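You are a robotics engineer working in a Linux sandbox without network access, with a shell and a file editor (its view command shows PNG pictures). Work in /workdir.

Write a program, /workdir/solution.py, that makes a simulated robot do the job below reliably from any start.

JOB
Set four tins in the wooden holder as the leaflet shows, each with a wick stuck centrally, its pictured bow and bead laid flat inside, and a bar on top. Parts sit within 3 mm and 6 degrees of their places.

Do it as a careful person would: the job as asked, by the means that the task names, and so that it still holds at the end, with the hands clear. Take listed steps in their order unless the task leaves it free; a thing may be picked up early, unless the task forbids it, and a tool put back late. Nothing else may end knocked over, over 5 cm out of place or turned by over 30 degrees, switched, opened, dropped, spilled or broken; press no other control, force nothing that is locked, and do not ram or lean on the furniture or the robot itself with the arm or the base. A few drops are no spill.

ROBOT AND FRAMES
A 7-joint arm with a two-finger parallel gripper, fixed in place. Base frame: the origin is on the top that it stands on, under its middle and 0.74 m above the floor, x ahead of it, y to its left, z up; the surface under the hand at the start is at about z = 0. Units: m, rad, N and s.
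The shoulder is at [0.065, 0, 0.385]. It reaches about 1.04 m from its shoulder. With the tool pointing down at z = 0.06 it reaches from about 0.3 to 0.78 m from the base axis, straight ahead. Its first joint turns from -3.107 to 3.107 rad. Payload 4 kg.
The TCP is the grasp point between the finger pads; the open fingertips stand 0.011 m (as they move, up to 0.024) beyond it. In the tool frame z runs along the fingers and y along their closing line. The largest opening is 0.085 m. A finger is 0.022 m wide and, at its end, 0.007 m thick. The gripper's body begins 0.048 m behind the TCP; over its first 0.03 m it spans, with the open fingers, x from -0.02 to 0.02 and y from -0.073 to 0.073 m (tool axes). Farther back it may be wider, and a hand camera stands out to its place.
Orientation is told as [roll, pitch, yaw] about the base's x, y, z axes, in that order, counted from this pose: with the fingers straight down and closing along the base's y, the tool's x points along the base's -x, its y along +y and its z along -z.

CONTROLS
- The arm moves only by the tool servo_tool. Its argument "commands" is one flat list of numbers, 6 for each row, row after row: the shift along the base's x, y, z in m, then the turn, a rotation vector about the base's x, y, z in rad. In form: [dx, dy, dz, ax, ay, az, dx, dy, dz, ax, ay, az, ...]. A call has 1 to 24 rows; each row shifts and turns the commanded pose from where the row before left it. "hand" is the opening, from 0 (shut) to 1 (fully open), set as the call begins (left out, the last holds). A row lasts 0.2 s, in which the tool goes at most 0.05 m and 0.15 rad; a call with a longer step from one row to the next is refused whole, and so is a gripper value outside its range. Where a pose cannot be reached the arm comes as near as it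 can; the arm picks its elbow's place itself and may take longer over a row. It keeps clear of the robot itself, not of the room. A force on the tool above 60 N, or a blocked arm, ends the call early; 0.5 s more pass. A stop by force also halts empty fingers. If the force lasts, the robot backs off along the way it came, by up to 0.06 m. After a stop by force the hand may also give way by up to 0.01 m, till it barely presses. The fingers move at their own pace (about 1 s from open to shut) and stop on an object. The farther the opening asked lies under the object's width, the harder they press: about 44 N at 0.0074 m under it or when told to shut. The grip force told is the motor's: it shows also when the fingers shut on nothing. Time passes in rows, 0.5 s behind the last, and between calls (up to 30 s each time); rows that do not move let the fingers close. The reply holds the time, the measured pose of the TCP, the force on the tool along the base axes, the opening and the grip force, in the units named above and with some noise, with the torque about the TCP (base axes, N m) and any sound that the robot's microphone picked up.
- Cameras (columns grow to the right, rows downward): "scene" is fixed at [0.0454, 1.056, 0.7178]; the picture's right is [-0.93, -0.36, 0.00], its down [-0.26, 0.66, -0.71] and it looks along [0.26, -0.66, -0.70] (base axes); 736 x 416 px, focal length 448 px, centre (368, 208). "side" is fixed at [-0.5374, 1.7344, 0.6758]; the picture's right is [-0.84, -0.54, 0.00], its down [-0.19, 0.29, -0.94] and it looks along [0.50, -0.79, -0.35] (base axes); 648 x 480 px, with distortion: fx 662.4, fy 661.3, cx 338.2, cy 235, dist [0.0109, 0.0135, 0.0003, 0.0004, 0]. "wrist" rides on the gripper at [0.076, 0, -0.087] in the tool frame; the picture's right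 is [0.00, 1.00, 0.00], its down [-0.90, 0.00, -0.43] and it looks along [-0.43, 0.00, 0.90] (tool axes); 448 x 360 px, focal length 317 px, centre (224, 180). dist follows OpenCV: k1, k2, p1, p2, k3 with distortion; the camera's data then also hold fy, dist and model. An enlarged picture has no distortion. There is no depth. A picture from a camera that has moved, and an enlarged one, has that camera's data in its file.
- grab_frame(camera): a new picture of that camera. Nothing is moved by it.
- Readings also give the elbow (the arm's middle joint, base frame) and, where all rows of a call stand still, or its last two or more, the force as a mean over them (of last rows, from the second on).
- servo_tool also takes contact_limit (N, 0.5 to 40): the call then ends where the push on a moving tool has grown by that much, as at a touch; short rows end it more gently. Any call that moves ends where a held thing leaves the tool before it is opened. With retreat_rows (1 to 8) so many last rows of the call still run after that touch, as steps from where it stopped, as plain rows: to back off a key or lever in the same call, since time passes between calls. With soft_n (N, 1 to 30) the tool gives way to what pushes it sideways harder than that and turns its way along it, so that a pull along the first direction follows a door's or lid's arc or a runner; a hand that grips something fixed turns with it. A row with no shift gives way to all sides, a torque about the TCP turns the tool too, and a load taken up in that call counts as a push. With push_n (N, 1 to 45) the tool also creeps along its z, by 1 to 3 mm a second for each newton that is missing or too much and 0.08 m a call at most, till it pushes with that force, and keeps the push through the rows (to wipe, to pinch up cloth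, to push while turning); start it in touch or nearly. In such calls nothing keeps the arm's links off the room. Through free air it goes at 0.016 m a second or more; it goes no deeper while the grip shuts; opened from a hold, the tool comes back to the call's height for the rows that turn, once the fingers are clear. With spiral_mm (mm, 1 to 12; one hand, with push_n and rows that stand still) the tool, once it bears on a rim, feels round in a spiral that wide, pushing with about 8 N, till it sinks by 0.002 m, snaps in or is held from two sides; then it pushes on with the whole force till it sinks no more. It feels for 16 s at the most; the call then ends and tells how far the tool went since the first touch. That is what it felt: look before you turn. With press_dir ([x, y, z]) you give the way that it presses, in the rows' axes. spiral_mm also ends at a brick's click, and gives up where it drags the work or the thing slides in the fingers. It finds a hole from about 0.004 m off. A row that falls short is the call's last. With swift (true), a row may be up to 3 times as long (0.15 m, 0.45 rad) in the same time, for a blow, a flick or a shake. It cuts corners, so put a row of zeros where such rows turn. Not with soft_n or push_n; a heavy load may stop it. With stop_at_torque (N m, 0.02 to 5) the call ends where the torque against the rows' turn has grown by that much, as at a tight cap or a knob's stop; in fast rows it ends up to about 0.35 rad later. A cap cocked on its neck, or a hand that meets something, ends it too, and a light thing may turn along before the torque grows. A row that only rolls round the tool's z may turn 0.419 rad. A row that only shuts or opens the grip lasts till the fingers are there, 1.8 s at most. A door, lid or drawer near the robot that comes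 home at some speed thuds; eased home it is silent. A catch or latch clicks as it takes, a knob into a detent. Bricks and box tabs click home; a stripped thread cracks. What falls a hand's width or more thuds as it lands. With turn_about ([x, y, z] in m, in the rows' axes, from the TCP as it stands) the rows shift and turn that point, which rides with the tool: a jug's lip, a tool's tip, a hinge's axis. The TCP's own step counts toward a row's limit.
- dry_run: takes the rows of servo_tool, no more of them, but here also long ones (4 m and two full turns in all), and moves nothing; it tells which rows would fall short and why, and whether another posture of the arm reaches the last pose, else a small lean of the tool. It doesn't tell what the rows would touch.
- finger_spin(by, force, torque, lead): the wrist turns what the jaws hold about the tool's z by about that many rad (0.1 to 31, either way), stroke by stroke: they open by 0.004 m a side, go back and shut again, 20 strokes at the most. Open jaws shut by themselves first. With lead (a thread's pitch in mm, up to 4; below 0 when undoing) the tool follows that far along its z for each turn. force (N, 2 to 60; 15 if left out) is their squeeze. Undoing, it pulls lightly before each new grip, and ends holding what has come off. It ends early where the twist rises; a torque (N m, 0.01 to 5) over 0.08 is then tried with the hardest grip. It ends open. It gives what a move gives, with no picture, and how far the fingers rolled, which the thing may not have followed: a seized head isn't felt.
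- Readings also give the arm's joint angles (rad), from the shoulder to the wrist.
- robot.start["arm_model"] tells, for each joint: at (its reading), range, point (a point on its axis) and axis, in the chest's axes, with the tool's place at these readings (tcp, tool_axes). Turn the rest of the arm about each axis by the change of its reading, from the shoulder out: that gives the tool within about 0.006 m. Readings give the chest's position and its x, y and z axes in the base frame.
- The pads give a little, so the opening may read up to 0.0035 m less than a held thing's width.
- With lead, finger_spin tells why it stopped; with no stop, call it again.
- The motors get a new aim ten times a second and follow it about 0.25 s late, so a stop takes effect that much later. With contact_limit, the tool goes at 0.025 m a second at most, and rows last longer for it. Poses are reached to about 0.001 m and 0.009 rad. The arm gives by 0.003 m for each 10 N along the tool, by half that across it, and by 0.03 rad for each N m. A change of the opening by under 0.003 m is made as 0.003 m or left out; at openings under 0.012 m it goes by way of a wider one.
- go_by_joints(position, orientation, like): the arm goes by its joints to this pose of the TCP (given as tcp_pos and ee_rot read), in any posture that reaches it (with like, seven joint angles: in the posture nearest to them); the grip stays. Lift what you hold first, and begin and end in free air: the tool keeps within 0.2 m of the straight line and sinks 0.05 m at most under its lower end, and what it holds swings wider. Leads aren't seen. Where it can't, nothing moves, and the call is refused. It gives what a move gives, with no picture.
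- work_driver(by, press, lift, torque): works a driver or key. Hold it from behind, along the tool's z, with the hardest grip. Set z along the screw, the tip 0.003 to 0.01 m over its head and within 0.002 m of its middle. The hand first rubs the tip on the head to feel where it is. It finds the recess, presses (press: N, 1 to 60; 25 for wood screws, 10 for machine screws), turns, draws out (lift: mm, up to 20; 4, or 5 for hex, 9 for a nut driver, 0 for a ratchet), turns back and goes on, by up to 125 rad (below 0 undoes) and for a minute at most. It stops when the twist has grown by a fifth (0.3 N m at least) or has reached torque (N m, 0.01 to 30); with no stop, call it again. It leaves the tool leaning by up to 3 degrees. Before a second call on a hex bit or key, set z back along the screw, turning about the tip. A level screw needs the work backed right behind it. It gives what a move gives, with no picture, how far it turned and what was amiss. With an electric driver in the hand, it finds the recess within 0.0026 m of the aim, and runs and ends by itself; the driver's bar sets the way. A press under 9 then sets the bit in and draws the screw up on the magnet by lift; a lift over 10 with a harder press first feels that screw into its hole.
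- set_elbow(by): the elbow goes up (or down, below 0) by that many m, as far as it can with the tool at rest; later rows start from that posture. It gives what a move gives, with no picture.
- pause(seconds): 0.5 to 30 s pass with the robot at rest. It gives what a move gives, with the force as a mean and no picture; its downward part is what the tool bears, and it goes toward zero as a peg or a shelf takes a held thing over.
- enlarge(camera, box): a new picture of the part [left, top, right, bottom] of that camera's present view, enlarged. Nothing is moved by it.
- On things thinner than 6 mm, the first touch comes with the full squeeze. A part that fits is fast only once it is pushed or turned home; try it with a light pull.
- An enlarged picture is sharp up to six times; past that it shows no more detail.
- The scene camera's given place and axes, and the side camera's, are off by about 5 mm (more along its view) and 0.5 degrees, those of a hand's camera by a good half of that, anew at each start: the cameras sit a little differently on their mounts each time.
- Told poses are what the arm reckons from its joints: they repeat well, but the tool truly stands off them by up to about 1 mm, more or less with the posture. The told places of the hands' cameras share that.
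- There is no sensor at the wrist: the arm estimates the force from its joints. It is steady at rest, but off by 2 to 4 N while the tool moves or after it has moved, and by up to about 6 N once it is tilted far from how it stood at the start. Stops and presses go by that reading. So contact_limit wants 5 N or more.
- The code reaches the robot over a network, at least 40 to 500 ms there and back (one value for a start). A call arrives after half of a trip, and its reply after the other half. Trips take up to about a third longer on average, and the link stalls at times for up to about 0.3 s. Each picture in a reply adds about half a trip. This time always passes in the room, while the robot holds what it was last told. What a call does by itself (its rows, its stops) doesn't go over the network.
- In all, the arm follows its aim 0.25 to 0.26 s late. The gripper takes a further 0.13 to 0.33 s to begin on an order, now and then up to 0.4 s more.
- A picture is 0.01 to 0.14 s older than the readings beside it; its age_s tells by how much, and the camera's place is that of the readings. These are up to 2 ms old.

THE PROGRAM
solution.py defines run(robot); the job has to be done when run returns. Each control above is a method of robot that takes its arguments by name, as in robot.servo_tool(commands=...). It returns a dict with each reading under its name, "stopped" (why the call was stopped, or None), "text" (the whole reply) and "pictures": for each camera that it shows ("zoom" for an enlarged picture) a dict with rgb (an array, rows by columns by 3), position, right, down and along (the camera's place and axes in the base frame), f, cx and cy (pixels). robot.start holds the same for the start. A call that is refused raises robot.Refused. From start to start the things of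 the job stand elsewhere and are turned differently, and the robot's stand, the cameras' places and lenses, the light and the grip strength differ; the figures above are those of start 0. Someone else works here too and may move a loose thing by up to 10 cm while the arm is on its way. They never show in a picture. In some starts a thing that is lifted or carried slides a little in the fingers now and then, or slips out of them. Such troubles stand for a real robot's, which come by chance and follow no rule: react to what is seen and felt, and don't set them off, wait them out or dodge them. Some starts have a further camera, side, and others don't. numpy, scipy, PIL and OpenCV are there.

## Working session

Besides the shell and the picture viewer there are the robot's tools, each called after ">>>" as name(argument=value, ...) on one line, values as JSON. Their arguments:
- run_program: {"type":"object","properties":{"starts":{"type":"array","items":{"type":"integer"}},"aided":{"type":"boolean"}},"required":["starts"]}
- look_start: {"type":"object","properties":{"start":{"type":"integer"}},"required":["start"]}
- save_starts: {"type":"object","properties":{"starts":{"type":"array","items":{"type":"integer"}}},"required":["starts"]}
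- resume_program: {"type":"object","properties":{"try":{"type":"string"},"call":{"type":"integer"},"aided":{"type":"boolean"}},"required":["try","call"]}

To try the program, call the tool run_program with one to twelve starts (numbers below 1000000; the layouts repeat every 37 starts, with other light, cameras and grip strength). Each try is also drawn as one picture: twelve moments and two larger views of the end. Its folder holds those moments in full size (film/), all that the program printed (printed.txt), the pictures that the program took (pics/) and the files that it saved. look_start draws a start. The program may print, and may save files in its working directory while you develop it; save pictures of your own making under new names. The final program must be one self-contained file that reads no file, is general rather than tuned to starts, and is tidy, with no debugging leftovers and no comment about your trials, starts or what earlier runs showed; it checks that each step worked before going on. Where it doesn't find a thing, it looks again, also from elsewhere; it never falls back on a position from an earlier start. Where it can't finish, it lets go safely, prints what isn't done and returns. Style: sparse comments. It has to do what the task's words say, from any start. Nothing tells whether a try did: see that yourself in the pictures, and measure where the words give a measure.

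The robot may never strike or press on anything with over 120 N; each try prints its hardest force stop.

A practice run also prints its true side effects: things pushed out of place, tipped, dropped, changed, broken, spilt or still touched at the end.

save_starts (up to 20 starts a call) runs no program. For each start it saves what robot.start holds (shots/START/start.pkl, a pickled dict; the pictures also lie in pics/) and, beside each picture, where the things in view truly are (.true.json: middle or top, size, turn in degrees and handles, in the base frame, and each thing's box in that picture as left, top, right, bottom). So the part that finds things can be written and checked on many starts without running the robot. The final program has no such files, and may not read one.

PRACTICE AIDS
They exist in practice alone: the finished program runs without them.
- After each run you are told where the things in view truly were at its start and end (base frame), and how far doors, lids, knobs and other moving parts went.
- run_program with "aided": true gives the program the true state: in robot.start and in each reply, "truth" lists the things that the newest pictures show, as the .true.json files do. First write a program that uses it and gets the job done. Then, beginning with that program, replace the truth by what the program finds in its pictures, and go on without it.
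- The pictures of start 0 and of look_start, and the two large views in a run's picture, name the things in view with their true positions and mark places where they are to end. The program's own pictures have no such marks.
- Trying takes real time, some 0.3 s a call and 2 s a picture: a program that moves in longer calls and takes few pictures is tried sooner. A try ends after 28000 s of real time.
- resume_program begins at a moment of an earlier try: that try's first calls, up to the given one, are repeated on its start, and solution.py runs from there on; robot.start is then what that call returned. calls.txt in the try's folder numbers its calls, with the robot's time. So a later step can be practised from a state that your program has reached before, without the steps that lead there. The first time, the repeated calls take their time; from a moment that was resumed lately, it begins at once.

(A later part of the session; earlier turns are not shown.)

```bash
cd /workdir && cat src/e_world.py src/f_grips.py
```

```text
# ---------------------------------------------------------------- what stands on the bench

STAND = np.array([-0.083, -0.123, 0.058]), np.array([0.123, 0.223, 0.101])
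POLE = np.array([-0.085, 0.145, 0.0]), np.array([-0.015, 0.215, 0.7])
TRAY_HALF, TRAY_FLOOR, TRAY_RIM = np.array([0.097, 0.054]), 0.004, 0.008
CARD_HALF, CARD_TOP = np.array([0.092, 0.0225]), 0.0053
LEAFLET_WIDTH, LEAFLET_HEIGHT, LEAFLET_SLOPE = 0.42, 0.3, np.radians(62)


def find_slab(views, area, palette, half):
    """A pale-edged, flat rectangle of the given size, or None."""
    grid = Grid(*area, 0.0025)
    edge, count = mosaic(views, grid, 0.007, palette.grey)
    taken, _ = mosaic(views, grid, 0.007, lambda view: 1 - palette.bare(view))
    taken[count == 0] = 0.5
    scores, yaws = best_turn(grid.step, 0.125, np.radians(np.arange(0, 180, 2)), lambda local: (
        mean_under(edge, inside(local, half) & ~inside(local, half - 0.004)) / 3
        + mean_under(taken, inside(local, half)) * 2 / 3
        - mean_under(taken, inside(local, half + 0.008) & ~inside(local, half + 0.001))))
    for row, col in summits(scores, 0.65, 20):
        return Frame(grid.place(col, row), grid.frame.yaw + yaws[row, col])
    return None


def find_leaflet(views, holder, palette):
    """The middle of the leaflet's foot, with x pointing behind it, or None."""
    grid = Grid(holder, 0.6, 0.004)
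    bare, count = mosaic(views, grid, 0.002, palette.bare)
    grey, _ = mosaic(views, grid, 0.002, palette.grey)
    sheet = np.float32((count > 0) * grey * (1 - bare))

    def score(local):
        depth, along = local[..., 0], abs(local[..., 1]) - LEAFLET_WIDTH / 2
        return (mean_under(sheet, (abs(depth - 0.005) < 0.005) & (along < 0))
                + mean_under(bare, (abs(depth + 0.005) < 0.005) & (along < 0))
                + mean_under(bare, (abs(depth - 0.005) < 0.005) & (abs(along - 0.02) < 0.02)) / 2) / 2.5

    scores, yaws = best_turn(grid.step, 0.26, np.radians(np.arange(0, 360, 1.5)), score)
    for row, col in summits(scores, 0.8, 30):
        return Frame(grid.place(col, row), holder.yaw + yaws[row, col])
    return None


def lies_on(frame, half, points):
    return inside(frame.into(points), half) if frame else np.zeros(np.shape(points)[:-1], bool)


def shell(low, high, step):
    points = lattice(low, high, step)
    return points[np.any(np.isclose(points, low) | np.isclose(points, high), axis=1)]


def body_points(part):
    if part.kind == "wick":
        return np.vstack([part.foot + np.outer(np.linspace(0, WICK_H, 15), part.axis), tab_ring(part.foot, part.axis, 12)])
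    if part.kind == "tin":
        return part.foot + np.vstack([ring(TIN_R, TIN_H, 48), ring(0.026, TIN_H / 2), ring(TIN_FOOT_R, 0)])
    if part.kind == "bead":
        return part.foot + np.vstack([ring(BEAD_R, BEAD_MID, 10), ring(0.004, 2 * BEAD_MID - 0.001, 5)])
    half, top = (BAR_HALF, BAR_H) if part.kind == "bar" else (BOW_HALF, BOW_H)
    points = part.frame.out(lattice(-half, half, 0.005), part.foot[2] + top)
    return points - np.outer((points - part.foot)[:, :2] @ part.axis[:2] / part.axis[2], UP)


def hull_points(part):
    """Points round all that a part hides from above."""
    points = body_points(part)
    if part.kind == "wick":
        return points
    points = np.vstack([points, points - np.outer(points[:, 2] - part.foot[2], UP) * (part.kind != "bead")])
    return (points[:, None] + ring(0.001, 0, 4)).reshape(-1, 3)


def box_gap(local, boxes):
    """The least distance of points from the boxes; below 0 inside one."""
    least = 1.0
    for low, high in boxes:
        beyond = np.maximum(np.subtract(low, local), local - high)
        worst = beyond.max(1)
        k = worst < min(least, 0.04)
        if k.any():
            least = min(least, np.where(worst[k] < 0, worst[k], np.linalg.norm(np.maximum(beyond[k], 0), axis=1)).min())
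    return min(least, 0.04)


class World:
    """The holder, the tray, the loose parts and whatever else is in the hand's way."""

    def __init__(self, views, holder):
        self.holder, self.area = holder, (holder, 0.45)
        self.palette = Palette(views, holder)
        self.leaflet = find_leaflet(views, holder, self.palette)
        self.parts, self.wall = [], 0.0
        self.map(views)

    def map(self, views):
        """Carves away all the space through which a camera has seen the bare top. Behind the holder that ends at a wall."""
        self.tray, self.card = (find_slab(views, self.area, self.palette, half) for half in (TRAY_HALF, CARD_HALF))
        self.grid = grid = Grid(self.holder, 0.6, 0.004)
        points = grid.points(0)
        clear = {view: cv2.erode(np.maximum(self.palette.bare(view), self.palette.wooden(view)), np.ones((2, 2)))
                 for view in views}
        known = self.on_holder(points, 0.006) | lies_on(self.tray, TRAY_HALF + 0.006, points)
        known |= lies_on(self.card, CARD_HALF + 0.006, points)
        known |= np.all((points[..., :2] > STAND[0][:2] - 0.03) & (points[..., :2] < STAND[1][:2] + 0.03), -1)
        for tin in spot_tins(views, self.area, self.palette):
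            if fit_rim(showing(views, tin.middle), tin).score > 0.4:
                known |= np.linalg.norm(points - tin.foot, axis=-1) < TIN_R + 0.012
        behind = np.zeros(grid.shape, bool)
        if self.leaflet:
            behind = inside(self.leaflet.into(points) - [0.15, 0], [0.152, LEAFLET_WIDTH / 2 + 0.004])

        bare, count = mosaic(views, grid, 0.0, self.palette.bare)
        self.wall = grid.local[ndimage.binary_opening(bare * count > 0.9, np.ones((3, 3)))][:, 0].max(initial=self.wall)
        share, count = mosaic(views, grid, 0.004, clear.get)
        solid = ndimage.binary_opening((share * count < 0.5) & ~known & ~behind, np.ones((5, 5)))
        self.heights = np.zeros(grid.shape)
        blobs, _ = ndimage.label(solid)
        big = np.bincount(blobs.ravel())[blobs] * grid.step ** 2 > 0.005
        levels = np.arange(0.008, 0.275, 0.012)
        cloud = []
        for z in levels:
            self.heights[solid] = z
            share, count = mosaic(views, grid, z, clear.get)
            above = solid & (share * count < 0.5) & (big | (z < 0.04))
            skin = solid & ~ndimage.binary_erosion(above, iterations=2, border_value=1)
            cloud.append(points[::2, ::2][skin[::2, ::2]] + z * UP)
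            solid = above
        self.heights[behind] = 0.3
        cloud += [shell(*STAND, 0.012), shell(*POLE, 0.02)]
        if self.leaflet:
            face = lattice((0, -LEAFLET_WIDTH / 2), (LEAFLET_HEIGHT, LEAFLET_WIDTH / 2), 0.008)
            cloud.append(self.leaflet.out(face * [np.cos(LEAFLET_SLOPE), 1]) + np.outer(face[:, 0] * np.sin(LEAFLET_SLOPE), UP))
        self.furniture = np.vstack(cloud)

        top = lattice(HOLDER_LOW, HOLDER_HIGH, 0.005)
        top = top[np.linalg.norm(top[:, None] - POCKETS, axis=2).min(1) > POCKET_R]
        low = [self.holder.out(top, HOLDER_TOP)]
        if self.card:
            low.append(self.card.out(lattice(-CARD_HALF, CARD_HALF, 0.005), CARD_TOP))
        if self.tray:
            low.append(self.tray.out(shell(-TRAY_HALF + 0.001, TRAY_HALF - 0.001, 0.004), TRAY_RIM))
        self.fixtures = np.vstack(low)

    def on_holder(self, points, margin=0.0):
        local = self.holder.into(points)
        return np.all((local > HOLDER_LOW - margin) & (local < HOLDER_HIGH + margin), -1)

    def pocket(self, k):
        return self.holder.out(POCKETS[k], POCKET_FLOOR)

    def cell(self, point):
        col, row = np.clip(self.grid.cell(point).round().astype(int), 0, 2 * self.grid.mid)
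        return row, col

    def cluttered(self, point):
        return self.heights[self.cell(point)] > 0

    def tin_at(self, point):
        return next((tin for tin in self.of("tin") if apart(tin.foot, point) < TIN_R - 0.004), None)

    def floor(self, point):
        """The height of what a small thing at this place rests on."""
        if self.tin_at(point):
            return self.tin_at(point).foot[2] + TIN_FLOOR
        if self.on_holder(point):
            return POCKET_FLOOR if min(apart(self.pocket(k), point) for k in range(4)) < POCKET_R else HOLDER_TOP
        if lies_on(self.tray, TRAY_HALF, point):
            return TRAY_FLOOR
        return CARD_TOP if lies_on(self.card, CARD_HALF, point) else 0.0

    def grounded(self, part):
        """The part as it rests on its floor, if it was seen upright and near that."""
        floor = self.floor(part.foot)
        return part if part.leaning or abs(part.foot[2] - floor) > 0.003 else replace(part, foot=at_height(part.foot, floor))

    def relief(self, grid, radius):
        """The heights of the holder and of what is in its place there, each point widened by a radius."""
        heights = np.float32(self.on_holder(grid.points(0)) * (POCKET_FLOOR + TIN_FLOOR))
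        points = np.vstack([self.fixtures] + [body_points(part) for part in self.parts if part.placed and part.kind != "wick"])
        points = points[inside(grid.frame.into(points), grid.mid * grid.step)]
        np.maximum.at(heights, tuple(grid.cell(points).round().astype(int).T[::-1]), points[:, 2])
        return ndimage.grey_dilation(heights, footprint=np.linalg.norm(Grid(grid.frame, radius, grid.step).local, axis=-1) <= radius)

    def pale_lines(self):
        """Points on the labels and the rims, which look like wicks."""
        labels = [self.holder.out(label + lattice(-LABEL_HALF, LABEL_HALF, 0.002), HOLDER_TOP) for label in LABELS]
        return np.vstack(labels + [tin.foot + ring(TIN_R - 0.0005, TIN_H, 120) for tin in self.of("tin")])

    def of(self, kind, placed=None):
        return [part for part in self.parts if part.kind == kind and placed in (None, part.placed)]

    def obstacles(self, skip=(), berth=0.001):
        """A function that tells how near the hand, with its load, comes to anything."""
        small = np.vstack([self.fixtures] + [body_points(part) for part in self.parts if part not in skip])

        def clearance(pose, gap, load=()):
            boxes = finger_boxes(gap) + body_boxes(gap) + list(load)
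            body = pose.out(np.vstack([corners(*box) for box in body_boxes(gap)]))
            rear = max(self.holder.into(body)[:, 0].max(), self.holder.into(SHOULDER + pose.wrist)[0] + WRIST_R)
            least = min(body[:, 2].min(), self.wall - 0.005 - rear)
            for points, size in ((self.furniture, 0.005), (small, berth)):
                near = points[(abs(points - pose.out([0, 0, -0.13])) < 0.25).all(1)]
                local = pose.into(near)
                local = local[(abs(local[:, :2]) < 0.14).all(1) & (local[:, 2] < 0.11)]
                if len(local):
                    least = min(least, box_gap(local, boxes) - size)
            return least

        return clearance


# ---------------------------------------------------------------- ways to take a part

KNOT_X = 0.0013


@dataclass
class Grip:
    pose: Pose
    wide: float  # the opening on the way in and out
    width: float  # the opening on the part
    squeeze: float  # the opening asked
    cost: float
    direct: bool = False  # whether the part can go to its place in this grip
    rights: bool = False  # whether the part is to be turned upright, or rolled over, in this grip
    doubt: float = 0.0  # how far the width may be off

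    @property
    def hover(self):
        return self.pose.backed(0.065)


def pad_on(point, axes, gap, across=0.0, back=0.0):
    """The pose that brings a spot between the pads, `back` from their tips, to a point."""
    return Pose(point - axes @ np.array([across, 0, tip_reach(gap) - back]), axes)


def pitched(side, degrees):
    """Tool axes leaning about the closing line; above 0 the hand leans away from its camera."""
    return tool_axes(side, np.radians(degrees), side + np.pi)


def low_corner(degrees):
    return -PAD_HALF * np.clip(degrees / 25, -1, 1)


def tips_at(pose, gaps, z):
    return pose.moved((z - min(lowest(pose, finger_boxes(gap)) for gap in gaps)) * UP)


def carried(pose, part, foot, yaw):
    """The pose that keeps the hand's hold on a part when that is at another place."""
    spin = turn((yaw - part.yaw) * UP)
    return Pose(foot + spin @ (pose.p - part.foot), spin @ pose.axes)


def rolling_way(part):
    """Where the top of a bow or a bar goes when that is rolled about its length."""
    return part.yaw + np.pi / 2 * (part.kind == "bar")


def righting(part):
    """The turn that stands a wick up or levels a bar, or that rolls a bow or a bar on to its next side."""
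    if part.leaning:
        return Rotation.align_vectors([UP], [part.axis])[0].as_matrix()
    return turn(np.radians(83) * np.cross(UP, unit(rolling_way(part))))


def rolling_grips(part, point, wide, width):
    """Grips by the two ends, with the hand leaning against the way of the roll."""
    for lean in (47, -36):
        axes = pitched(rolling_way(part) + np.pi * (lean < 0), lean)
        pose = pad_on(point, axes, width, low_corner(lean) * (part.kind == "bow"))
        yield Grip(tips_at(pose, (wide, width), part.foot[2] + 0.0007), wide, width, width - 0.004, -1.5, rights=True)


def tin_grips(tin, world):
    """A tin that is to be tipped out is taken with the hand leaning the other way."""
    for side, lean in itertools.product(all_round(), (0, 10, -10, 20, -20, 30, -30, 38, 45) if tin.flat else (-38, -32, -26)):
        pose = pad_on(tin.foot + (TIN_H - 0.0005) * UP, pitched(side, lean), 0.057, back=0.0115)
        for wide in (0.072, 0.066):
            cost = abs(lean) / 30 if tin.flat else (38 + lean) / 10
            yield Grip(pose, wide, 0.0572, 0.054, cost + (wide < 0.07) * 0.5, direct=tin.flat and abs(lean) <= 30)


def wick_grips(wick, world):
    if not wick.lying:
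        for side, lean in itertools.product(all_round(), (0, 10, -10, 20, -20, 30, -30)):
            pose = pad_on(wick.foot + 0.042 * wick.axis, pitched(side, lean), 0.0023, back=0.01)
            yield Grip(pose, 0.018, 0.0023, 0.0, abs(lean) / 30, direct=lean == 0 and not wick.leaning)
        return
    for flip in (0, 1):
        side = wick.yaw + flip * np.pi
        if wick.foot[2] < TAB_R + 0.0015 and world.floor(wick.foot + WICK_H * wick.axis) == 0 and wick.axis[2] < -0.08:
            for lean, cost in ((52, -0.9), (49, -0.5)) if flip else ((-44, -1.0), (-40, -0.6)):
                pose = pad_on(wick.foot + 0.034 * wick.axis, pitched(side, lean), 0.0023, low_corner(lean))
                yield Grip(tips_at(pose, [0.0023], 0.0), 0.016, 0.0023, 0.0, cost, rights=True)
        for spot, lean, wide in itertools.product((0.02, 0.025, 0.03, 0.036, 0.044), (0, 15, -15, 30, -30), (0.014, 0.009)):
            point = wick.foot + spot * wick.axis
            pose = pad_on(point, pitched(side, lean), 0.0023, low_corner(lean))
            yield Grip(tips_at(pose, [0.0023], max(world.floor(point), point[2] - 0.003)), wide, 0.0023, 0.0,
                       1.5 + abs(lean) / 30 + abs(spot - 0.025) * 30 + (wide < 0.01) * 0.4
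                       + 3 * ramp(point[2] - world.floor(point), 0.003, 0.002))  # the pads ride up on a stem that lies flat
        for across, lean in itertools.product((0.0, 0.007, -0.007), (0, 15, -15, 30, -30)):
            pose = pad_on(wick.foot + 0.0008 * wick.axis, pitched(side, lean), 2 * TAB_R, across)
            under = max(world.floor(point) for point in pose.out(corners((-PAD_HALF, -0.018, 0.02), (PAD_HALF, 0.018, 0.02))))
            pose = tips_at(pose, [2 * TAB_R], max(under + 0.0005, wick.foot[2] - 0.004))
            if pose.into(wick.foot)[2] < tip_reach(2 * TAB_R) and abs(pose.into(wick.foot)[0]) < 0.009:
                yield Grip(pose, 0.021, 0.0146, 0.012, 2.6 + abs(lean) / 30 + 30 * abs(across))


def bow_grips(bow, world):
    """The pads take the tips of the loops with their very edge, so that they fit into the tin."""
    if not bow.flat:
        yield from rolling_grips(bow, bow.frame.out([KNOT_X, 0]), 0.032, 0.0229)
    for flip, lean in itertools.product((0, 1), (0, 8, -8, 16, -16, 24, -24)):
        side = bow.yaw + flip * np.pi
        edge = (1 - 2 * flip) if lean == 0 else -np.sign(lean)
        outward = edge * (1 - 2 * flip)
        corner = bow.frame.out([KNOT_X + outward * (0.0007 if lean == 0 else 0.003), 0], bow.foot[2] + 0.002)
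        yield Grip(pad_on(corner, pitched(side, lean), 0.0229, edge * PAD_HALF), 0.032, 0.0229, 0.019,
                   abs(lean) / 30, direct=bow.flat and lean == 0)


def bead_grips(bead, world):
    """The pads take the bead with a corner, and so high that it hardly falls when they open above the bow.

    In a tin they straddle the wick, and a slight lean keeps them off the bow.
    """
    tin, width = world.tin_at(bead.foot), 0.0136
    if tin:
        for aside, flip in itertools.product((0, 0.15, -0.15, 0.3, -0.3), (0, 1)):
            inward = heading(tin.foot - bead.foot) + aside
            corner = bead.middle - 0.0003 * UP - 0.0022 * unit(inward)
            pose = pad_on(corner, pitched(inward + flip * np.pi, 4 - 8 * flip), width, (2 * flip - 1) * PAD_HALF)
            yield Grip(pose, 0.0172, width, 0.011, 2 * abs(aside) + 0.3 * flip)
        return
    for side, (lean, edge) in itertools.product(all_round(), ((0, -1), (0, 1), (16, -1), (-16, 1), (26, -1), (-26, 1))):
        beyond, below = (0.003, 0.0025) if lean else (0.0025, 0.0)
        corner = bead.middle - below * UP + edge * beyond * unit(side)
        yield Grip(pad_on(corner, pitched(side, lean), width, edge * PAD_HALF), 0.022, width, 0.011,
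                   abs(lean) / 30 + 0.3 * (edge > 0), direct=not lean)


def bar_grips(bar, world):
    if bar.leaning:
        spin = righting(bar).T
        for grip in bar_grips(replace(bar, axis=UP), world):
            if not grip.rights and grip.width < 0.02:
                yield replace(grip, pose=Pose(bar.foot + spin @ (grip.pose.p - bar.foot), spin @ grip.pose.axes), rights=True)
        return
    if not bar.flat and not world.on_holder(bar.foot):
        yield from rolling_grips(bar, bar.foot, FULL_GAP, 0.076)
    wide, width, doubt = (0.026, 0.014, 0.0) if bar.flat else (0.029, 0.0115, 0.0045)
    for flip, lean, roll in itertools.product((0, np.pi), (0, 10, -10, 20, -20, 30, -30, 38, 44), (0, 12, -12)):
        z = bar.foot[2] + (0.0015 if lean or roll else 0.004)
        side = bar.yaw + flip
        axes = pitched(side, lean) @ turn([np.radians(roll), 0, 0])
        for shift in (0, 0.015, -0.015, 0.028, -0.028, 0.036, -0.036):
            pose = pad_on(bar.foot + 0.004 * UP + shift * unit(side), axes, width, low_corner(lean))
            yield Grip(tips_at(pose, (wide, width), z), wide, width, width - doubt - 0.003, abs(lean) / 30 + abs(roll) / 8 + (shift / 0.028) ** 2,
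                       direct=bar.flat and abs(lean) <= 10 and not roll and not shift, doubt=doubt)
        side = bar.yaw + flip + np.pi / 2
        for shift in () if roll else (0, 0.005, -0.005):
            pose = pad_on(bar.foot + 0.004 * UP + shift * unit(side), pitched(side, lean), 0.076, 0.7 * low_corner(lean))
            yield Grip(tips_at(pose, (FULL_GAP, 0.076), z), FULL_GAP, 0.076, 0.073, abs(lean) / 30 + abs(shift) * 20 + 0.5)


GRIPS = {"tin": tin_grips, "wick": wick_grips, "bow": bow_grips, "bead": bead_grips, "bar": bar_grips}


def strain(pose):
    """How near a pose takes the arm to its stops, or to rolling its forearm over."""
    _, below, beside = wrist_bend(pose)
    return (0.5 * (pose.twist / 2.75) ** 4 + 0.3 * ramp(np.hypot(*pose.wrist[:2]), 0.28, 0.25)
            + 0.8 * ramp(abs(beside) - 0.7 * max(below, 0), 0.03, 0.25))


def risk(room):
    return 1.5 * ramp(room, 0.007, 0.0) + (4 - 1000 * room if room < 0 else 0)
```

```bash
cd /workdir && for s in 14 16 18 19 4 7; do echo "== $s"; wc -l runs/094_start$s/log.txt; cat runs/094_start$s/printed.txt | cut -c1-150 | head -30; done; cat exp/dev.py | head -120
```

```text
== 14
687 runs/094_start14/log.txt
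wick 4: the wick does not stick
bow 3: the bow has stayed in the fingers
wick 2: the bow is not in its place
bow 2: the arm was stopped: stopped in row 3: the held thing left the tool; the commanded pose is now the measured one
Stopping: dev time limit
Not done: bow 2, bar 4
real 1982
== 16
600 runs/094_start16/log.txt
tin 3: a tin is not where it was
bow 2: something is in the way of a bead
bead 2: no bead was found
bow 3: the arm was stopped: stopped in row 3: the held thing left the tool; the commanded pose is now the measured one
bar 1: INJECTED drop
Stopping: dev time limit
Not done: wick 3, bar 1, bar 2, bar 3, bar 4
real 1925
== 18
721 runs/094_start18/log.txt
bead 2: INJECTED drop
bead 2: no bead was found
bow 1: the bow has stayed in the fingers
bow 1: the grip on a bow failed
Stopping: dev time limit
Not done: bar 1, bar 2, bar 3, bar 4
real 1950
== 19
561 runs/094_start19/log.txt
wick 2: INJECTED drop
wick 2: the wick is not in its place
wick 2: a wick does not hold still
wick 2: the wick does not stick
wick 2: the wick does not stick
wick 2: a wick is not where it was
wick 2: the arm was stopped: stopped in row 3: the held thing left the tool; the commanded pose is now the measured one
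wick 2: the wick does not stick
wick 2: a wick is not where it was
Stopping: wick 2 could not be put in
Not done: wick 2, wick 3, wick 4, bow 1, bow 2, bow 3, bow 4, bead 1, bead 2, bead 3, bead 4, bar 1, bar 2, bar 3, bar 4
real 1591
== 4
128 runs/094_start4/log.txt
wick 4: the arm was stopped: stopped in row 2: the arm was blocked (forearm on something outside); the commanded pose is now the measured one
Stopping: the arm was stopped: stopped in row 3: the force on the tool passed its limit at 60 N (the readings are from after the stop); the commanded 
Not done: wick 4, bow 1, bow 2, bow 3, bow 4, bead 1, bead 2, bead 3, bead 4, bar 1, bar 2, bar 3, bar 4
real 306
== 7
308 runs/094_start7/log.txt
wick 4: a wick is out of reach
wick 4: a wick is out of reach
wick 4: a wick is out of reach
wick 4: a wick is out of reach
wick 4: a wick is out of reach
wick 4: a wick is out of reach
wick 4: a wick is out of reach
wick 4: a wick is out of reach
wick 4: a wick is out of reach
Stopping: wick 4 could not be put in
Not done: wick 4, bow 1, bow 2, bow 3, bow 4, bead 1, bead 2, bead 3, bead 4, bar 1, bar 2, bar 3, bar 4
real 1088
import time, pickle
np.set_printoptions(suppress=True, linewidth=200, precision=2)
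class PK(pickle.Pickler):
    def persistent_id(self,o):
        if isinstance(o,type) and globals().get(o.__name__) is o: return o.__name__
class UP_(pickle.Unpickler):
    def persistent_load(self,name): return globals()[name]
import builtins
class Proxy:
    def __init__(s,r): s.r,s.n,s.truth=r,0,None
    def __getattr__(s,k):
        f=getattr(s.r,k)
        if k in('start','Refused'): return f
        def g(**kw):
            s.n+=1; rep=f(**kw)
            if k not in('enlarge','grab_frame','dry_run'):
                c=np.reshape(kw.get('commands',[0]*6),(-1,6))
                builtins.print(s.n,f"{rep['clock']:.0f}s",k[:5],len(c),np.round(c.sum(0)*1000,1),'->',np.round(np.array(rep['tcp_pos'])*1000,1),np.round(np.array(rep['ee_rot'])*1000),'q',np.round(rep['joint angles'],2),'F',np.round(rep['wrist_force']),rep['finger_gap'],(rep['stopped'] or '')[:60],file=TRACE,flush=True)
            if rep.get('truth') and k in('enlarge','grab_frame'): s.truth=rep['truth']
            return rep
        return g
def run(robot):
    global TRACE; TRACE=open('trace.txt','w')
    robot=Proxy(robot)
    if 'STATES' in globals():
        globals()['STATE']=STATES[min(STATES,key=lambda t:abs(t-robot.r.start['clock']))]
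        robot.start=dict(robot.r.start,pictures={'wrist':dict(rgb=np.zeros((360,448,3)),f=316.9,cx=224.,cy=180.)})
    job = Job(robot); t0=time.time(); LOG=open('log.txt','w'); VIEWS=[]
    def log(*a): print(f'{job.arm.reply["clock"]:.0f}s', *a, file=LOG, flush=True)
    def loc(p):
        h=job.world.holder
        return f'{p.kind} {np.append(h.into(p.foot),p.foot[2])*1000} yaw {np.degrees(wrap(p.yaw-h.yaw)):.1f}'+(f' ax {p.axis}' if p.kind=='wick' else '')+f' sc {p.score:.2f}'
    def hook(obj,name,after):
        f=getattr(obj,name)
        def g(*a,**k):
            r=f(*a,**k); after(r,*a,**k); return r
        setattr(obj,name,g)
    hook(job,'take_stock',lambda r,v:(log('STOCK',round(time.time()-t0),*['\n    '+loc(p) for p in job.world.parts if not p.placed]),pickle.dump(([(x.rgb.clip(0,255).astype(np.uint8),x.told,x.f,x.centre,x.gap) for x in v],job.mount,job.holder.origin,job.holder.yaw),open(f'survey{job.surveys}.pkl','wb'))))
    hook(job,'apply',lambda r,m,h,v:log('mount',m*1000,h.origin*1000,np.degrees(h.yaw)))
    hook(job,'plan',lambda r,ps,k:log('PLAN',k,loc(r[0]),'cost',round(r[1].cost,2),'direct',r[1].direct,'rights',r[1].rights,'lean',np.degrees(r[1].pose.tilt).round(),'twist',round(r[1].pose.twist,2),'w',r[1].wide))
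    n=[0]
    def true(p):
        T=robot.truth; T=T.get('things',[]) if isinstance(T,dict) else T or []
        T=[t for t in T if p.kind==t['name'].split()[-1]]
        if not T: return ''
        t=min(T,key=lambda t:apart(t['centre'],p.middle)); h=job.world.holder
        if apart(t['centre'],p.middle)>0.03: return ''
        return f"TRUE {np.append(h.into(np.array(t['centre'])),t['centre'][2])*1000} yaw {np.degrees(wrap(np.radians(t['yaw']+90)-h.yaw)):.0f} tilt {t['tilt']}"
    def seen(r,p,**k): log('  look #%d'%n[0],loc(r),'d',np.round(job.world.holder.into(r.foot)-job.world.holder.into(p.foot),5)*1000,round(np.degrees(wrap(r.yaw-p.yaw)),1),true(r))
    step=job.step; job.true=true
    def dumped(kind,k):
        if time.time()-t0>globals().get('LIMIT',9e9): raise Trouble('dev time limit')
        PK(open(f'state_{kind}{k}_{robot.n}.pkl','wb')).dump({a:getattr(job,a) for a in('mount','world','done','holder','ghosts','surveys','play','unchecked','jolted','fetched','label_errors','bow_back')}); step(kind,k)
    job.step=dumped
    hook(job,'look_at',seen)
    def keep(r,*a): VIEWS.append((r.rgb.astype(np.uint8),r.told,r.f,r.centre,r.gap)); n[0]=len(VIEWS)-1
    hook(job,'close_up',keep)
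    hook(job,'feel',lambda r,by:log('  feel',by*1000,r,'z',round(job.arm.pose.p[2]*1000,1),'F',job.arm.force))
    hook(job,'take',lambda r,*a:log('  took gap',job.arm.gap,job.arm.reply['grip_force'],'q',np.round(job.arm.reply['joint angles'],1)))
    hook(job,'lifts_tin',lambda r,k:log('  lifts',r))
    def before(name):
        f=getattr(job,name)
        def g(*a,**k):
            log('  W',name,*[loc(x) if isinstance(x,Part) else x for x in a],round(job.bow_back*1000,2) if name=='push' else ''); return f(*a,**k)
        g.__name__=name; setattr(job,name,g)
    for name in('push','drag','press_again','tip_out','rake','dislodge','centre'): before(name)
    def near(r):
        PK(open(f'near{job.surveys}.pkl','wb')).dump(([(x.rgb.clip(0,255).astype(np.uint8),x.told,x.f,x.centre,x.gap) for x in r],job.mount,job.world,robot.truth))
    hook(job,'holder_views',near)
    drops=dict(min(DROPS.items(),key=lambda d:np.linalg.norm(np.subtract(d[0],robot.r.start['tcp_pos'])))[1]) if 'DROPS' in globals() else {}
    carry=job.carry_over
    def dropping(k,rise):
        place=carry(k,rise); d=drops.pop((job.held.kind,k),None)
        if d:
            p=job.in_hand(); arm=job.arm
            job.travel(carried(arm.pose,p,Frame(p.foot,job.holder.yaw).out(np.array(d[:2])/1000,p.foot[2]+(d[3]/1000 if d[3:] else 0)),p.yaw+np.radians(d[2])))
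            arm.open_to(arm.gap+0.012); arm.rest(2); raise Trouble('INJECTED drop')
        return place
    job.carry_over=dropping
    def insp(r,k):
        f=Frame(job.world.pocket(k),job.holder.yaw)
        log('INSPECT #%d'%n[0],k,'LITTER'*int(r),*[f"| {p.kind} {f.into(p.foot)*1000} {np.degrees(job.twist_off(p)):.1f} m{job.misfit(p,k):.2f} s{p.score:.2f}"+(' t'+true(p).split()[-1] if true(p) else '') for p in job.contents(k)])
    hook(job,'inspect',insp)
    hook(job.arm,'unwind',lambda r:log('  UNFLIP',job.arm.reply['joint angles']))
    hook(job,'roll',lambda r,b,by:log('  W roll',r,by*1000,true(b)[-9:]))
    hook(job,'stand_up',lambda r,b:log('  W stood',b.flat,true(b)[-9:]))
    hook(job,'withdraw',lambda r,k,*a:log('  W withdraw',k,a))
    hook(job,'examine',lambda r,p:log('  W examined',loc(p),'flat',p.flat,p.axis,true(p)))
    hook(job,'park',lambda r:log('  parked'))
    hook(job.arm,'note',lambda r,rep:r and log('  STOP',r[:150],'gap',rep['finger_gap']))
    hook(job.arm,'can_follow',lambda r,p:r or log('  dry run says no'))
    globals()['print']=lambda *a,**k:(builtins.print(*a,**k), k.get('file') or builtins.print('!!',*a,file=LOG,flush=True))
    try:
        if 'STATE' in globals():
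            import io,zlib,base64
            job.__dict__.update(UP_(io.BytesIO(zlib.decompress(base64.b64decode(STATE)))).load())
            job.world.wall=getattr(job.world,"wall",0.408); job.arm.level=job.mount[6]; job.arm.note(job.arm.reply); job.arm.rest(1)
            experiment(job,log)
        else: job.get_bearings(); job.work()
    except (Trouble, robot.Refused) as trouble:
        print(f"Stopping: {trouble}")
    finally:
        job.finish()
        job.holder and pickle.dump((VIEWS,job.mount,job.holder.origin,job.holder.yaw),open('views.pkl','wb'))
        print('real',round(time.time()-t0))
```

```bash
cd /workdir && SKIP='glide|feel|look #|STOP|took' ./cl 094 14 0 2000 170 | grep -v "^ " | head -150
```

```text
57s mount [ 0.49 -0.74 -0.76 2.01 1.03 1.08 0.03] [236.99 501.54 0. ] 0.02913276294516199
102s mount [ 0.09 -1.5 0.09 -0.93 1.33 0.54 -0.38] [236.63 501. 0. ] 0.04995647128279014
102s STOCK 92 
154s mount [ 0.09 -1.25 -0.45 -0.36 1.3 0.54 0.16] [236.62 501.01 0. ] 0.049846707477345875
154s PLAN 0 tin [ -6.44 155.6 0. ] yaw -0.0 sc 0.96 cost 0.0 twist -0.01 w 0.072
185s I #3 0 | tin [-0.2 -0.62] m0.22 t0
185s PLAN 1 tin [-188.93 119.52 0. ] yaw -0.0 sc 0.99 cost 0.0 twist -0.02 w 0.072
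213s I #7 1 | tin [-0.13 0.3 ] m0.11 t0
213s PLAN 2 tin [-170.81 294.57 0. ] yaw -0.0 sc 0.98 cost 0.67 lean [20. -0. 0.] twist 0.01 w 0.072
243s I #11 2 | tin [0.42 0.55] m0.23 t0
243s PLAN 3 tin [ -4.66 265.01 0. ] yaw -0.0 sc 0.97 cost 0.67 lean [19. -5. 0.] twist -0.05 w 0.072
273s I #15 3 | tin [0.07 0.48] m0.16 t0
273s PLAN 0 wick [ 111.56 -215.85 0. ] yaw -0.0 ax [-0.01 0.01 1. ] sc 0.96 cost 0.0 twist 0.0 w 0.018
310s lifts False
357s lifts True
365s I #32 0 | tin [0.68 0.48] m0.28 t0 | wick [-0.81 0.93] m0.52 t0
365s W centre 0 
389s I #37 0 | tin [-0.32 0. ] m0.11 t0 | wick [-1.54 0.63] m0.55 t0
389s W withdraw 0 ('wick',)
389s PLAN 0 wick [-47.54 43.63 8. ] yaw -0.0 ax [0. 0. 1.] sc 1.00 cost 0.0 twist -0.03 w 0.018
442s lifts True
450s I #45 0 | tin [-0.65 0.32] m0.24 t0 | wick [-2.42 -0.48] m0.82 t0
450s PLAN 1 wick [ 127.4 -114.22 0. ] yaw -0.0 ax [-0.01 0.01 1. ] sc 0.92 cost 0.0 twist -0.12 w 0.018
483s lifts True
492s I #53 1 | tin [-0.06 -0.25] m0.09 t0 | wick [-1.6 -0.58] m0.57 t0
492s PLAN 2 wick [159.46 -65. 0. ] yaw -0.0 ax [-0.01 0.01 1. ] sc 0.88 cost 0.0 twist -0.13 w 0.018
524s lifts False
556s lifts False
574s lifts True
583s I #73 2 | tin [ 0.53 -0.29] m0.20 t0 | wick [-0.65 -1.12] m0.48
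583s W withdraw 2 ('wick',)
583s PLAN 2 wick [ 45.35 -44.12 8. ] yaw -0.0 ax [0. 0. 1.] sc 1.00 cost 0.0 twist -0.07 w 0.018
620s lifts True
628s I #81 2 | tin [ 0.61 -0.55] m0.27 t0 | wick [-1.42 -1.29] m0.72
628s PLAN 3 wick [100.34 -32. 0. ] yaw -0.0 ax [0.01 0. 1. ] sc 0.89 cost 0.0 twist -0.25 w 0.018
661s lifts False
702s lifts False
739s lifts False
!! wick 4: the wick does not stick
808s STOCK 454 
808s PLAN None wick [-47.93 -43.95 8. ] yaw -0.0 ax [-0. -0. 1.] sc 0.89 cost 0.0 twist 0.01 w 0.018
852s parked
856s I #104 3 | tin [-0.34 -0.41] m0.18 t0
856s PLAN 3 wick [-180. -40. 0.] yaw 30.0 ax [0. 0. 1.] sc 0.91 cost 0.0 twist -0.01 w 0.018
903s lifts False
945s lifts True
954s I #121 3 | tin [0.42 0.25] m0.16 t0 | wick [-1.45 0.21] m0.62 t0
954s PLAN 0 bow [ 44.07 -143.89 4. ] yaw 4.3 sc 0.83 cost 0.0 twist -0.96 w 0.032
996s I #126 0 | tin [0.21 0.33] m0.13 t0 | wick [-1.6 -0.44] m0.66 t0 | bow [10.92 -0.8 ] -4.6 m0.77 t5
996s W push 0 7.3
1017s I #129 0 | tin [0.12 0.42] m0.15 t0 | wick [-1.72 -0.35] m0.67 t0 | bow [11.88 -0.64] -1.2 m0.98 t0
1017s W drag 0 
1036s I #131 0 | tin [-0.17 0.22] m0.09 t0 | wick [-1.92 -0.54] m0.66 t0 | bow [11.17 -0.39] 0.2 m0.82 t0
1036s W press_again 0 
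1056s lifts True
1064s I #135 0 | tin [-0.03 -0.42] m0.14 t0 | wick [-1.84 -1.23] m0.74 t0 | bow [11.33 -1.13] 1.8 m0.88 t0
1064s PLAN 1 bow [ 2.32 -147.24 4. ] yaw 14.4 sc 0.79 cost 0.0 twist -0.87 w 0.032
1095s I #140 1 | tin [ 0. -0.13] m0.04 t0 | wick [-1.8 -0.66] m0.64 t0 | bow [10.44 -0.24] -2.1 m0.57 t5
1095s W push 1 7.57
1115s I #143 1 | tin [-0. -0.12] m0.04 t0 | wick [-1.83 -0.65] m0.65 t0 | bow [12.22 -0.02] -0.5 m1.05 t0
1115s W drag 1 
1135s I #145 1 | tin [-0.02 -0.26] m0.09 t0 | wick [-1.87 -0.71] m0.67 t0 | bow [11.16 -0.76] -0.4 m0.78 t0
1135s W press_again 1 
1158s lifts True
1166s I #149 1 | tin [0.06 0.12] m0.05 t0 | wick [-2.04 -0.36] m0.72 t0 | bow [11.23 -1.43] -5.5 m0.92 t0
1166s W push 1 8.05
1192s I #152 1 | tin [0.14 0.13] m0.06 t0 | wick [-1.93 -0.38] m0.71 t0 | bow [11.81 -1.36] -4.7 m1.03 t0
1192s W drag 1 
1217s I #154 1 | tin [0.11 0.15] m0.06 t0 | wick [-2. -0.39] m0.73 t0 | bow [11.38 -0.52] 0.1 m0.82 t0
1217s W press_again 1 
1237s lifts True
1245s I #158 1 | tin [ 0.54 -0.22] m0.19 t0 | wick [-1.61 -0.71] m0.74 t0 | bow [11.8 -0.98] -0.2 m0.98 t0
1245s W drag 1 
1267s I #160 1 | tin [ 0.25 -0.59] m0.21 t0 | wick [-1.87 -1.09] m0.73 t0 | bow [11.43 -1.01] 0.1 m0.88 t0
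1267s W press_again 1 
1298s lifts True
1306s I #164 1 | tin [0.27 0.08] m0.09 t0 | wick [-1.87 -0.41] m0.73 t0 | bow [11.47 -0.25] 0.7 m0.83 t0
1306s PLAN 2 bow [ -81.68 -152.96 4. ] yaw -10.7 sc 0.84 cost 0.0 twist -1.52 w 0.032
!! bow 3: the bow has stayed in the fingers
1354s parked
1359s I #169 2 | tin [ 0.47 -0.47] m0.22 t0 | wick [-1.55 -1.27] m0.72
1380s W examined bow [-179.3 -82.38 0. ] yaw 89.9 sc 0.88 flat True [0. 0. 1.] TRUE [-179.69 -82.86 4. ] yaw 90 tilt 0
1380s PLAN 2 bow [-179.3 -82.38 0. ] yaw 89.9 sc 0.88 cost 0.0 twist -0.01 w 0.032
1422s I #177 2 | tin [ 0.47 -0.06] m0.16 t0 | wick [-1.6 -0.79] m0.73 | bow [10.37 -0.32] 0.1 m0.56 t6
1422s W push 2 8.3
1440s I #180 2 | tin [ 0.65 -0.07] m0.22 t0 | wick [-1.3 -0.79] m0.69 | bow [12.02 -0.32] 0.4 m0.99 t0
1440s W centre 2 
1473s I #186 2 | tin [-0.02 -0.12] m0.04 t0 | wick [-1.97 -0.92] m0.72 | bow [11.44 -0.47] 0.4 m0.84 t0
1473s PLAN 3 bow [ -39.86 -149.81 4. ] yaw 24.3 sc 0.84 cost 0.0 twist -0.79 w 0.032
1508s I #191 3 | tin [0.54 0.46] m0.24 t0 | wick [-1.17 0.28] m0.57 t0 | bow [10.42 0.43] -0.0 m0.58
1508s W centre 3 
1555s I #197 3 | tin [-0.36 -0.25] m0.15 t0 | wick [-2.06 -0.39] m0.70 t0 | bow [ 9.4 -0.06] 0.2 m0.46
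1555s W push 3 8.38
1584s I #200 3 | tin [-0.26 -0.23] m0.11 t0 | wick [-1.94 -0.49] m0.67 t0 | bow [10.46 -0.02] -0.1 m0.63
1584s W push 3 8.08
1609s I #203 3 | tin [-0.35 -0.23] m0.14 t0 | wick [-2.02 -0.5 ] m0.69 t0 | bow [11.27 -0.05] -0.1 m0.87
1609s PLAN 0 bead [ -77.97 -199.26 4. ] yaw -149.0 sc 0.83 cost 0.0 twist 0.05 w 0.022
1642s I #208 0 | tin [-0.17 -0.26] m0.10 t0 | wick [-2.05 -1.07] m0.77 t0 | bow [11.22 -0.78] 1.7 m0.82 t0 | bead [-13.83 0.23] m0.42 t0
1642s PLAN 1 bead [ -36.05 -196.09 4. ] yaw -111.6 sc 0.78 cost 0.0 twist -0.09 w 0.022
1686s I #213 1 | tin [ 0.53 -0.1 ] m0.18 t0 | wick [-1.62 -0.63] m0.74 t0 | bow [12.46 -0.94] 1.7 m1.17 t0 | bead [-13.59 -0.28] m0.51 t0
1686s W withdraw 1 ('bead',)
1686s PLAN None bead [32.41 42.72 8. ] yaw -0.0 sc 0.92 cost 0.0 direct False lean [ 0. -4. 0.] twist -1.21 w 0.0172
1712s parked
1717s I #216 1 | tin [ 0.25 -0.11] m0.09 t0 | wick [-1.83 -0.6 ] m0.71 t0 | bow [12.26 -0.96] 1.5 m1.11 t0
1717s W drag 1 
1740s I #218 1 | tin [-0.24 -0.58] m0.21 t0 | wick [-2.29 -1.07] m0.84 t0 | bow [10.95 -0.75] 0.3 m0.75 t0
1740s W press_again 1 
1762s lifts False
1772s lifts False
1777s W withdraw 1 ('wick',)
1782s I #223 1 | tin [ 0.12 -0.54] m0.18 t0 | bow [11.83 -0.72] m0.96 t0
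1782s PLAN 1 wick [43.65 41.53 8. ] yaw -0.0 ax [0. 0. 1.] sc 1.00 cost 0.0 twist 0.12 w 0.018
1833s lifts True
!! wick 2: the bow is not in its place
1842s W withdraw 1 ('bow', 'bead', 'bar')
1916s STOCK 964 
1916s W dislodge bow [58.44 44.49 8. ] yaw 179.9 sc 0.63 
1936s I #235 1 LITTER | tin [0.36 0.35] m0.17 t0 | wick [-1.65 0.89] m0.69 t0
1936s W tip_out 1 
1936s PLAN None tin [46.36 43.35 6. ] yaw -0.0 sc 1.00 cost 0.0 direct False lean [-27. -27. 0.] twist 0.91 w 0.072
1955s W withdraw 1 ('tin', 'wick', 'bow', 'bead', 'bar')
```

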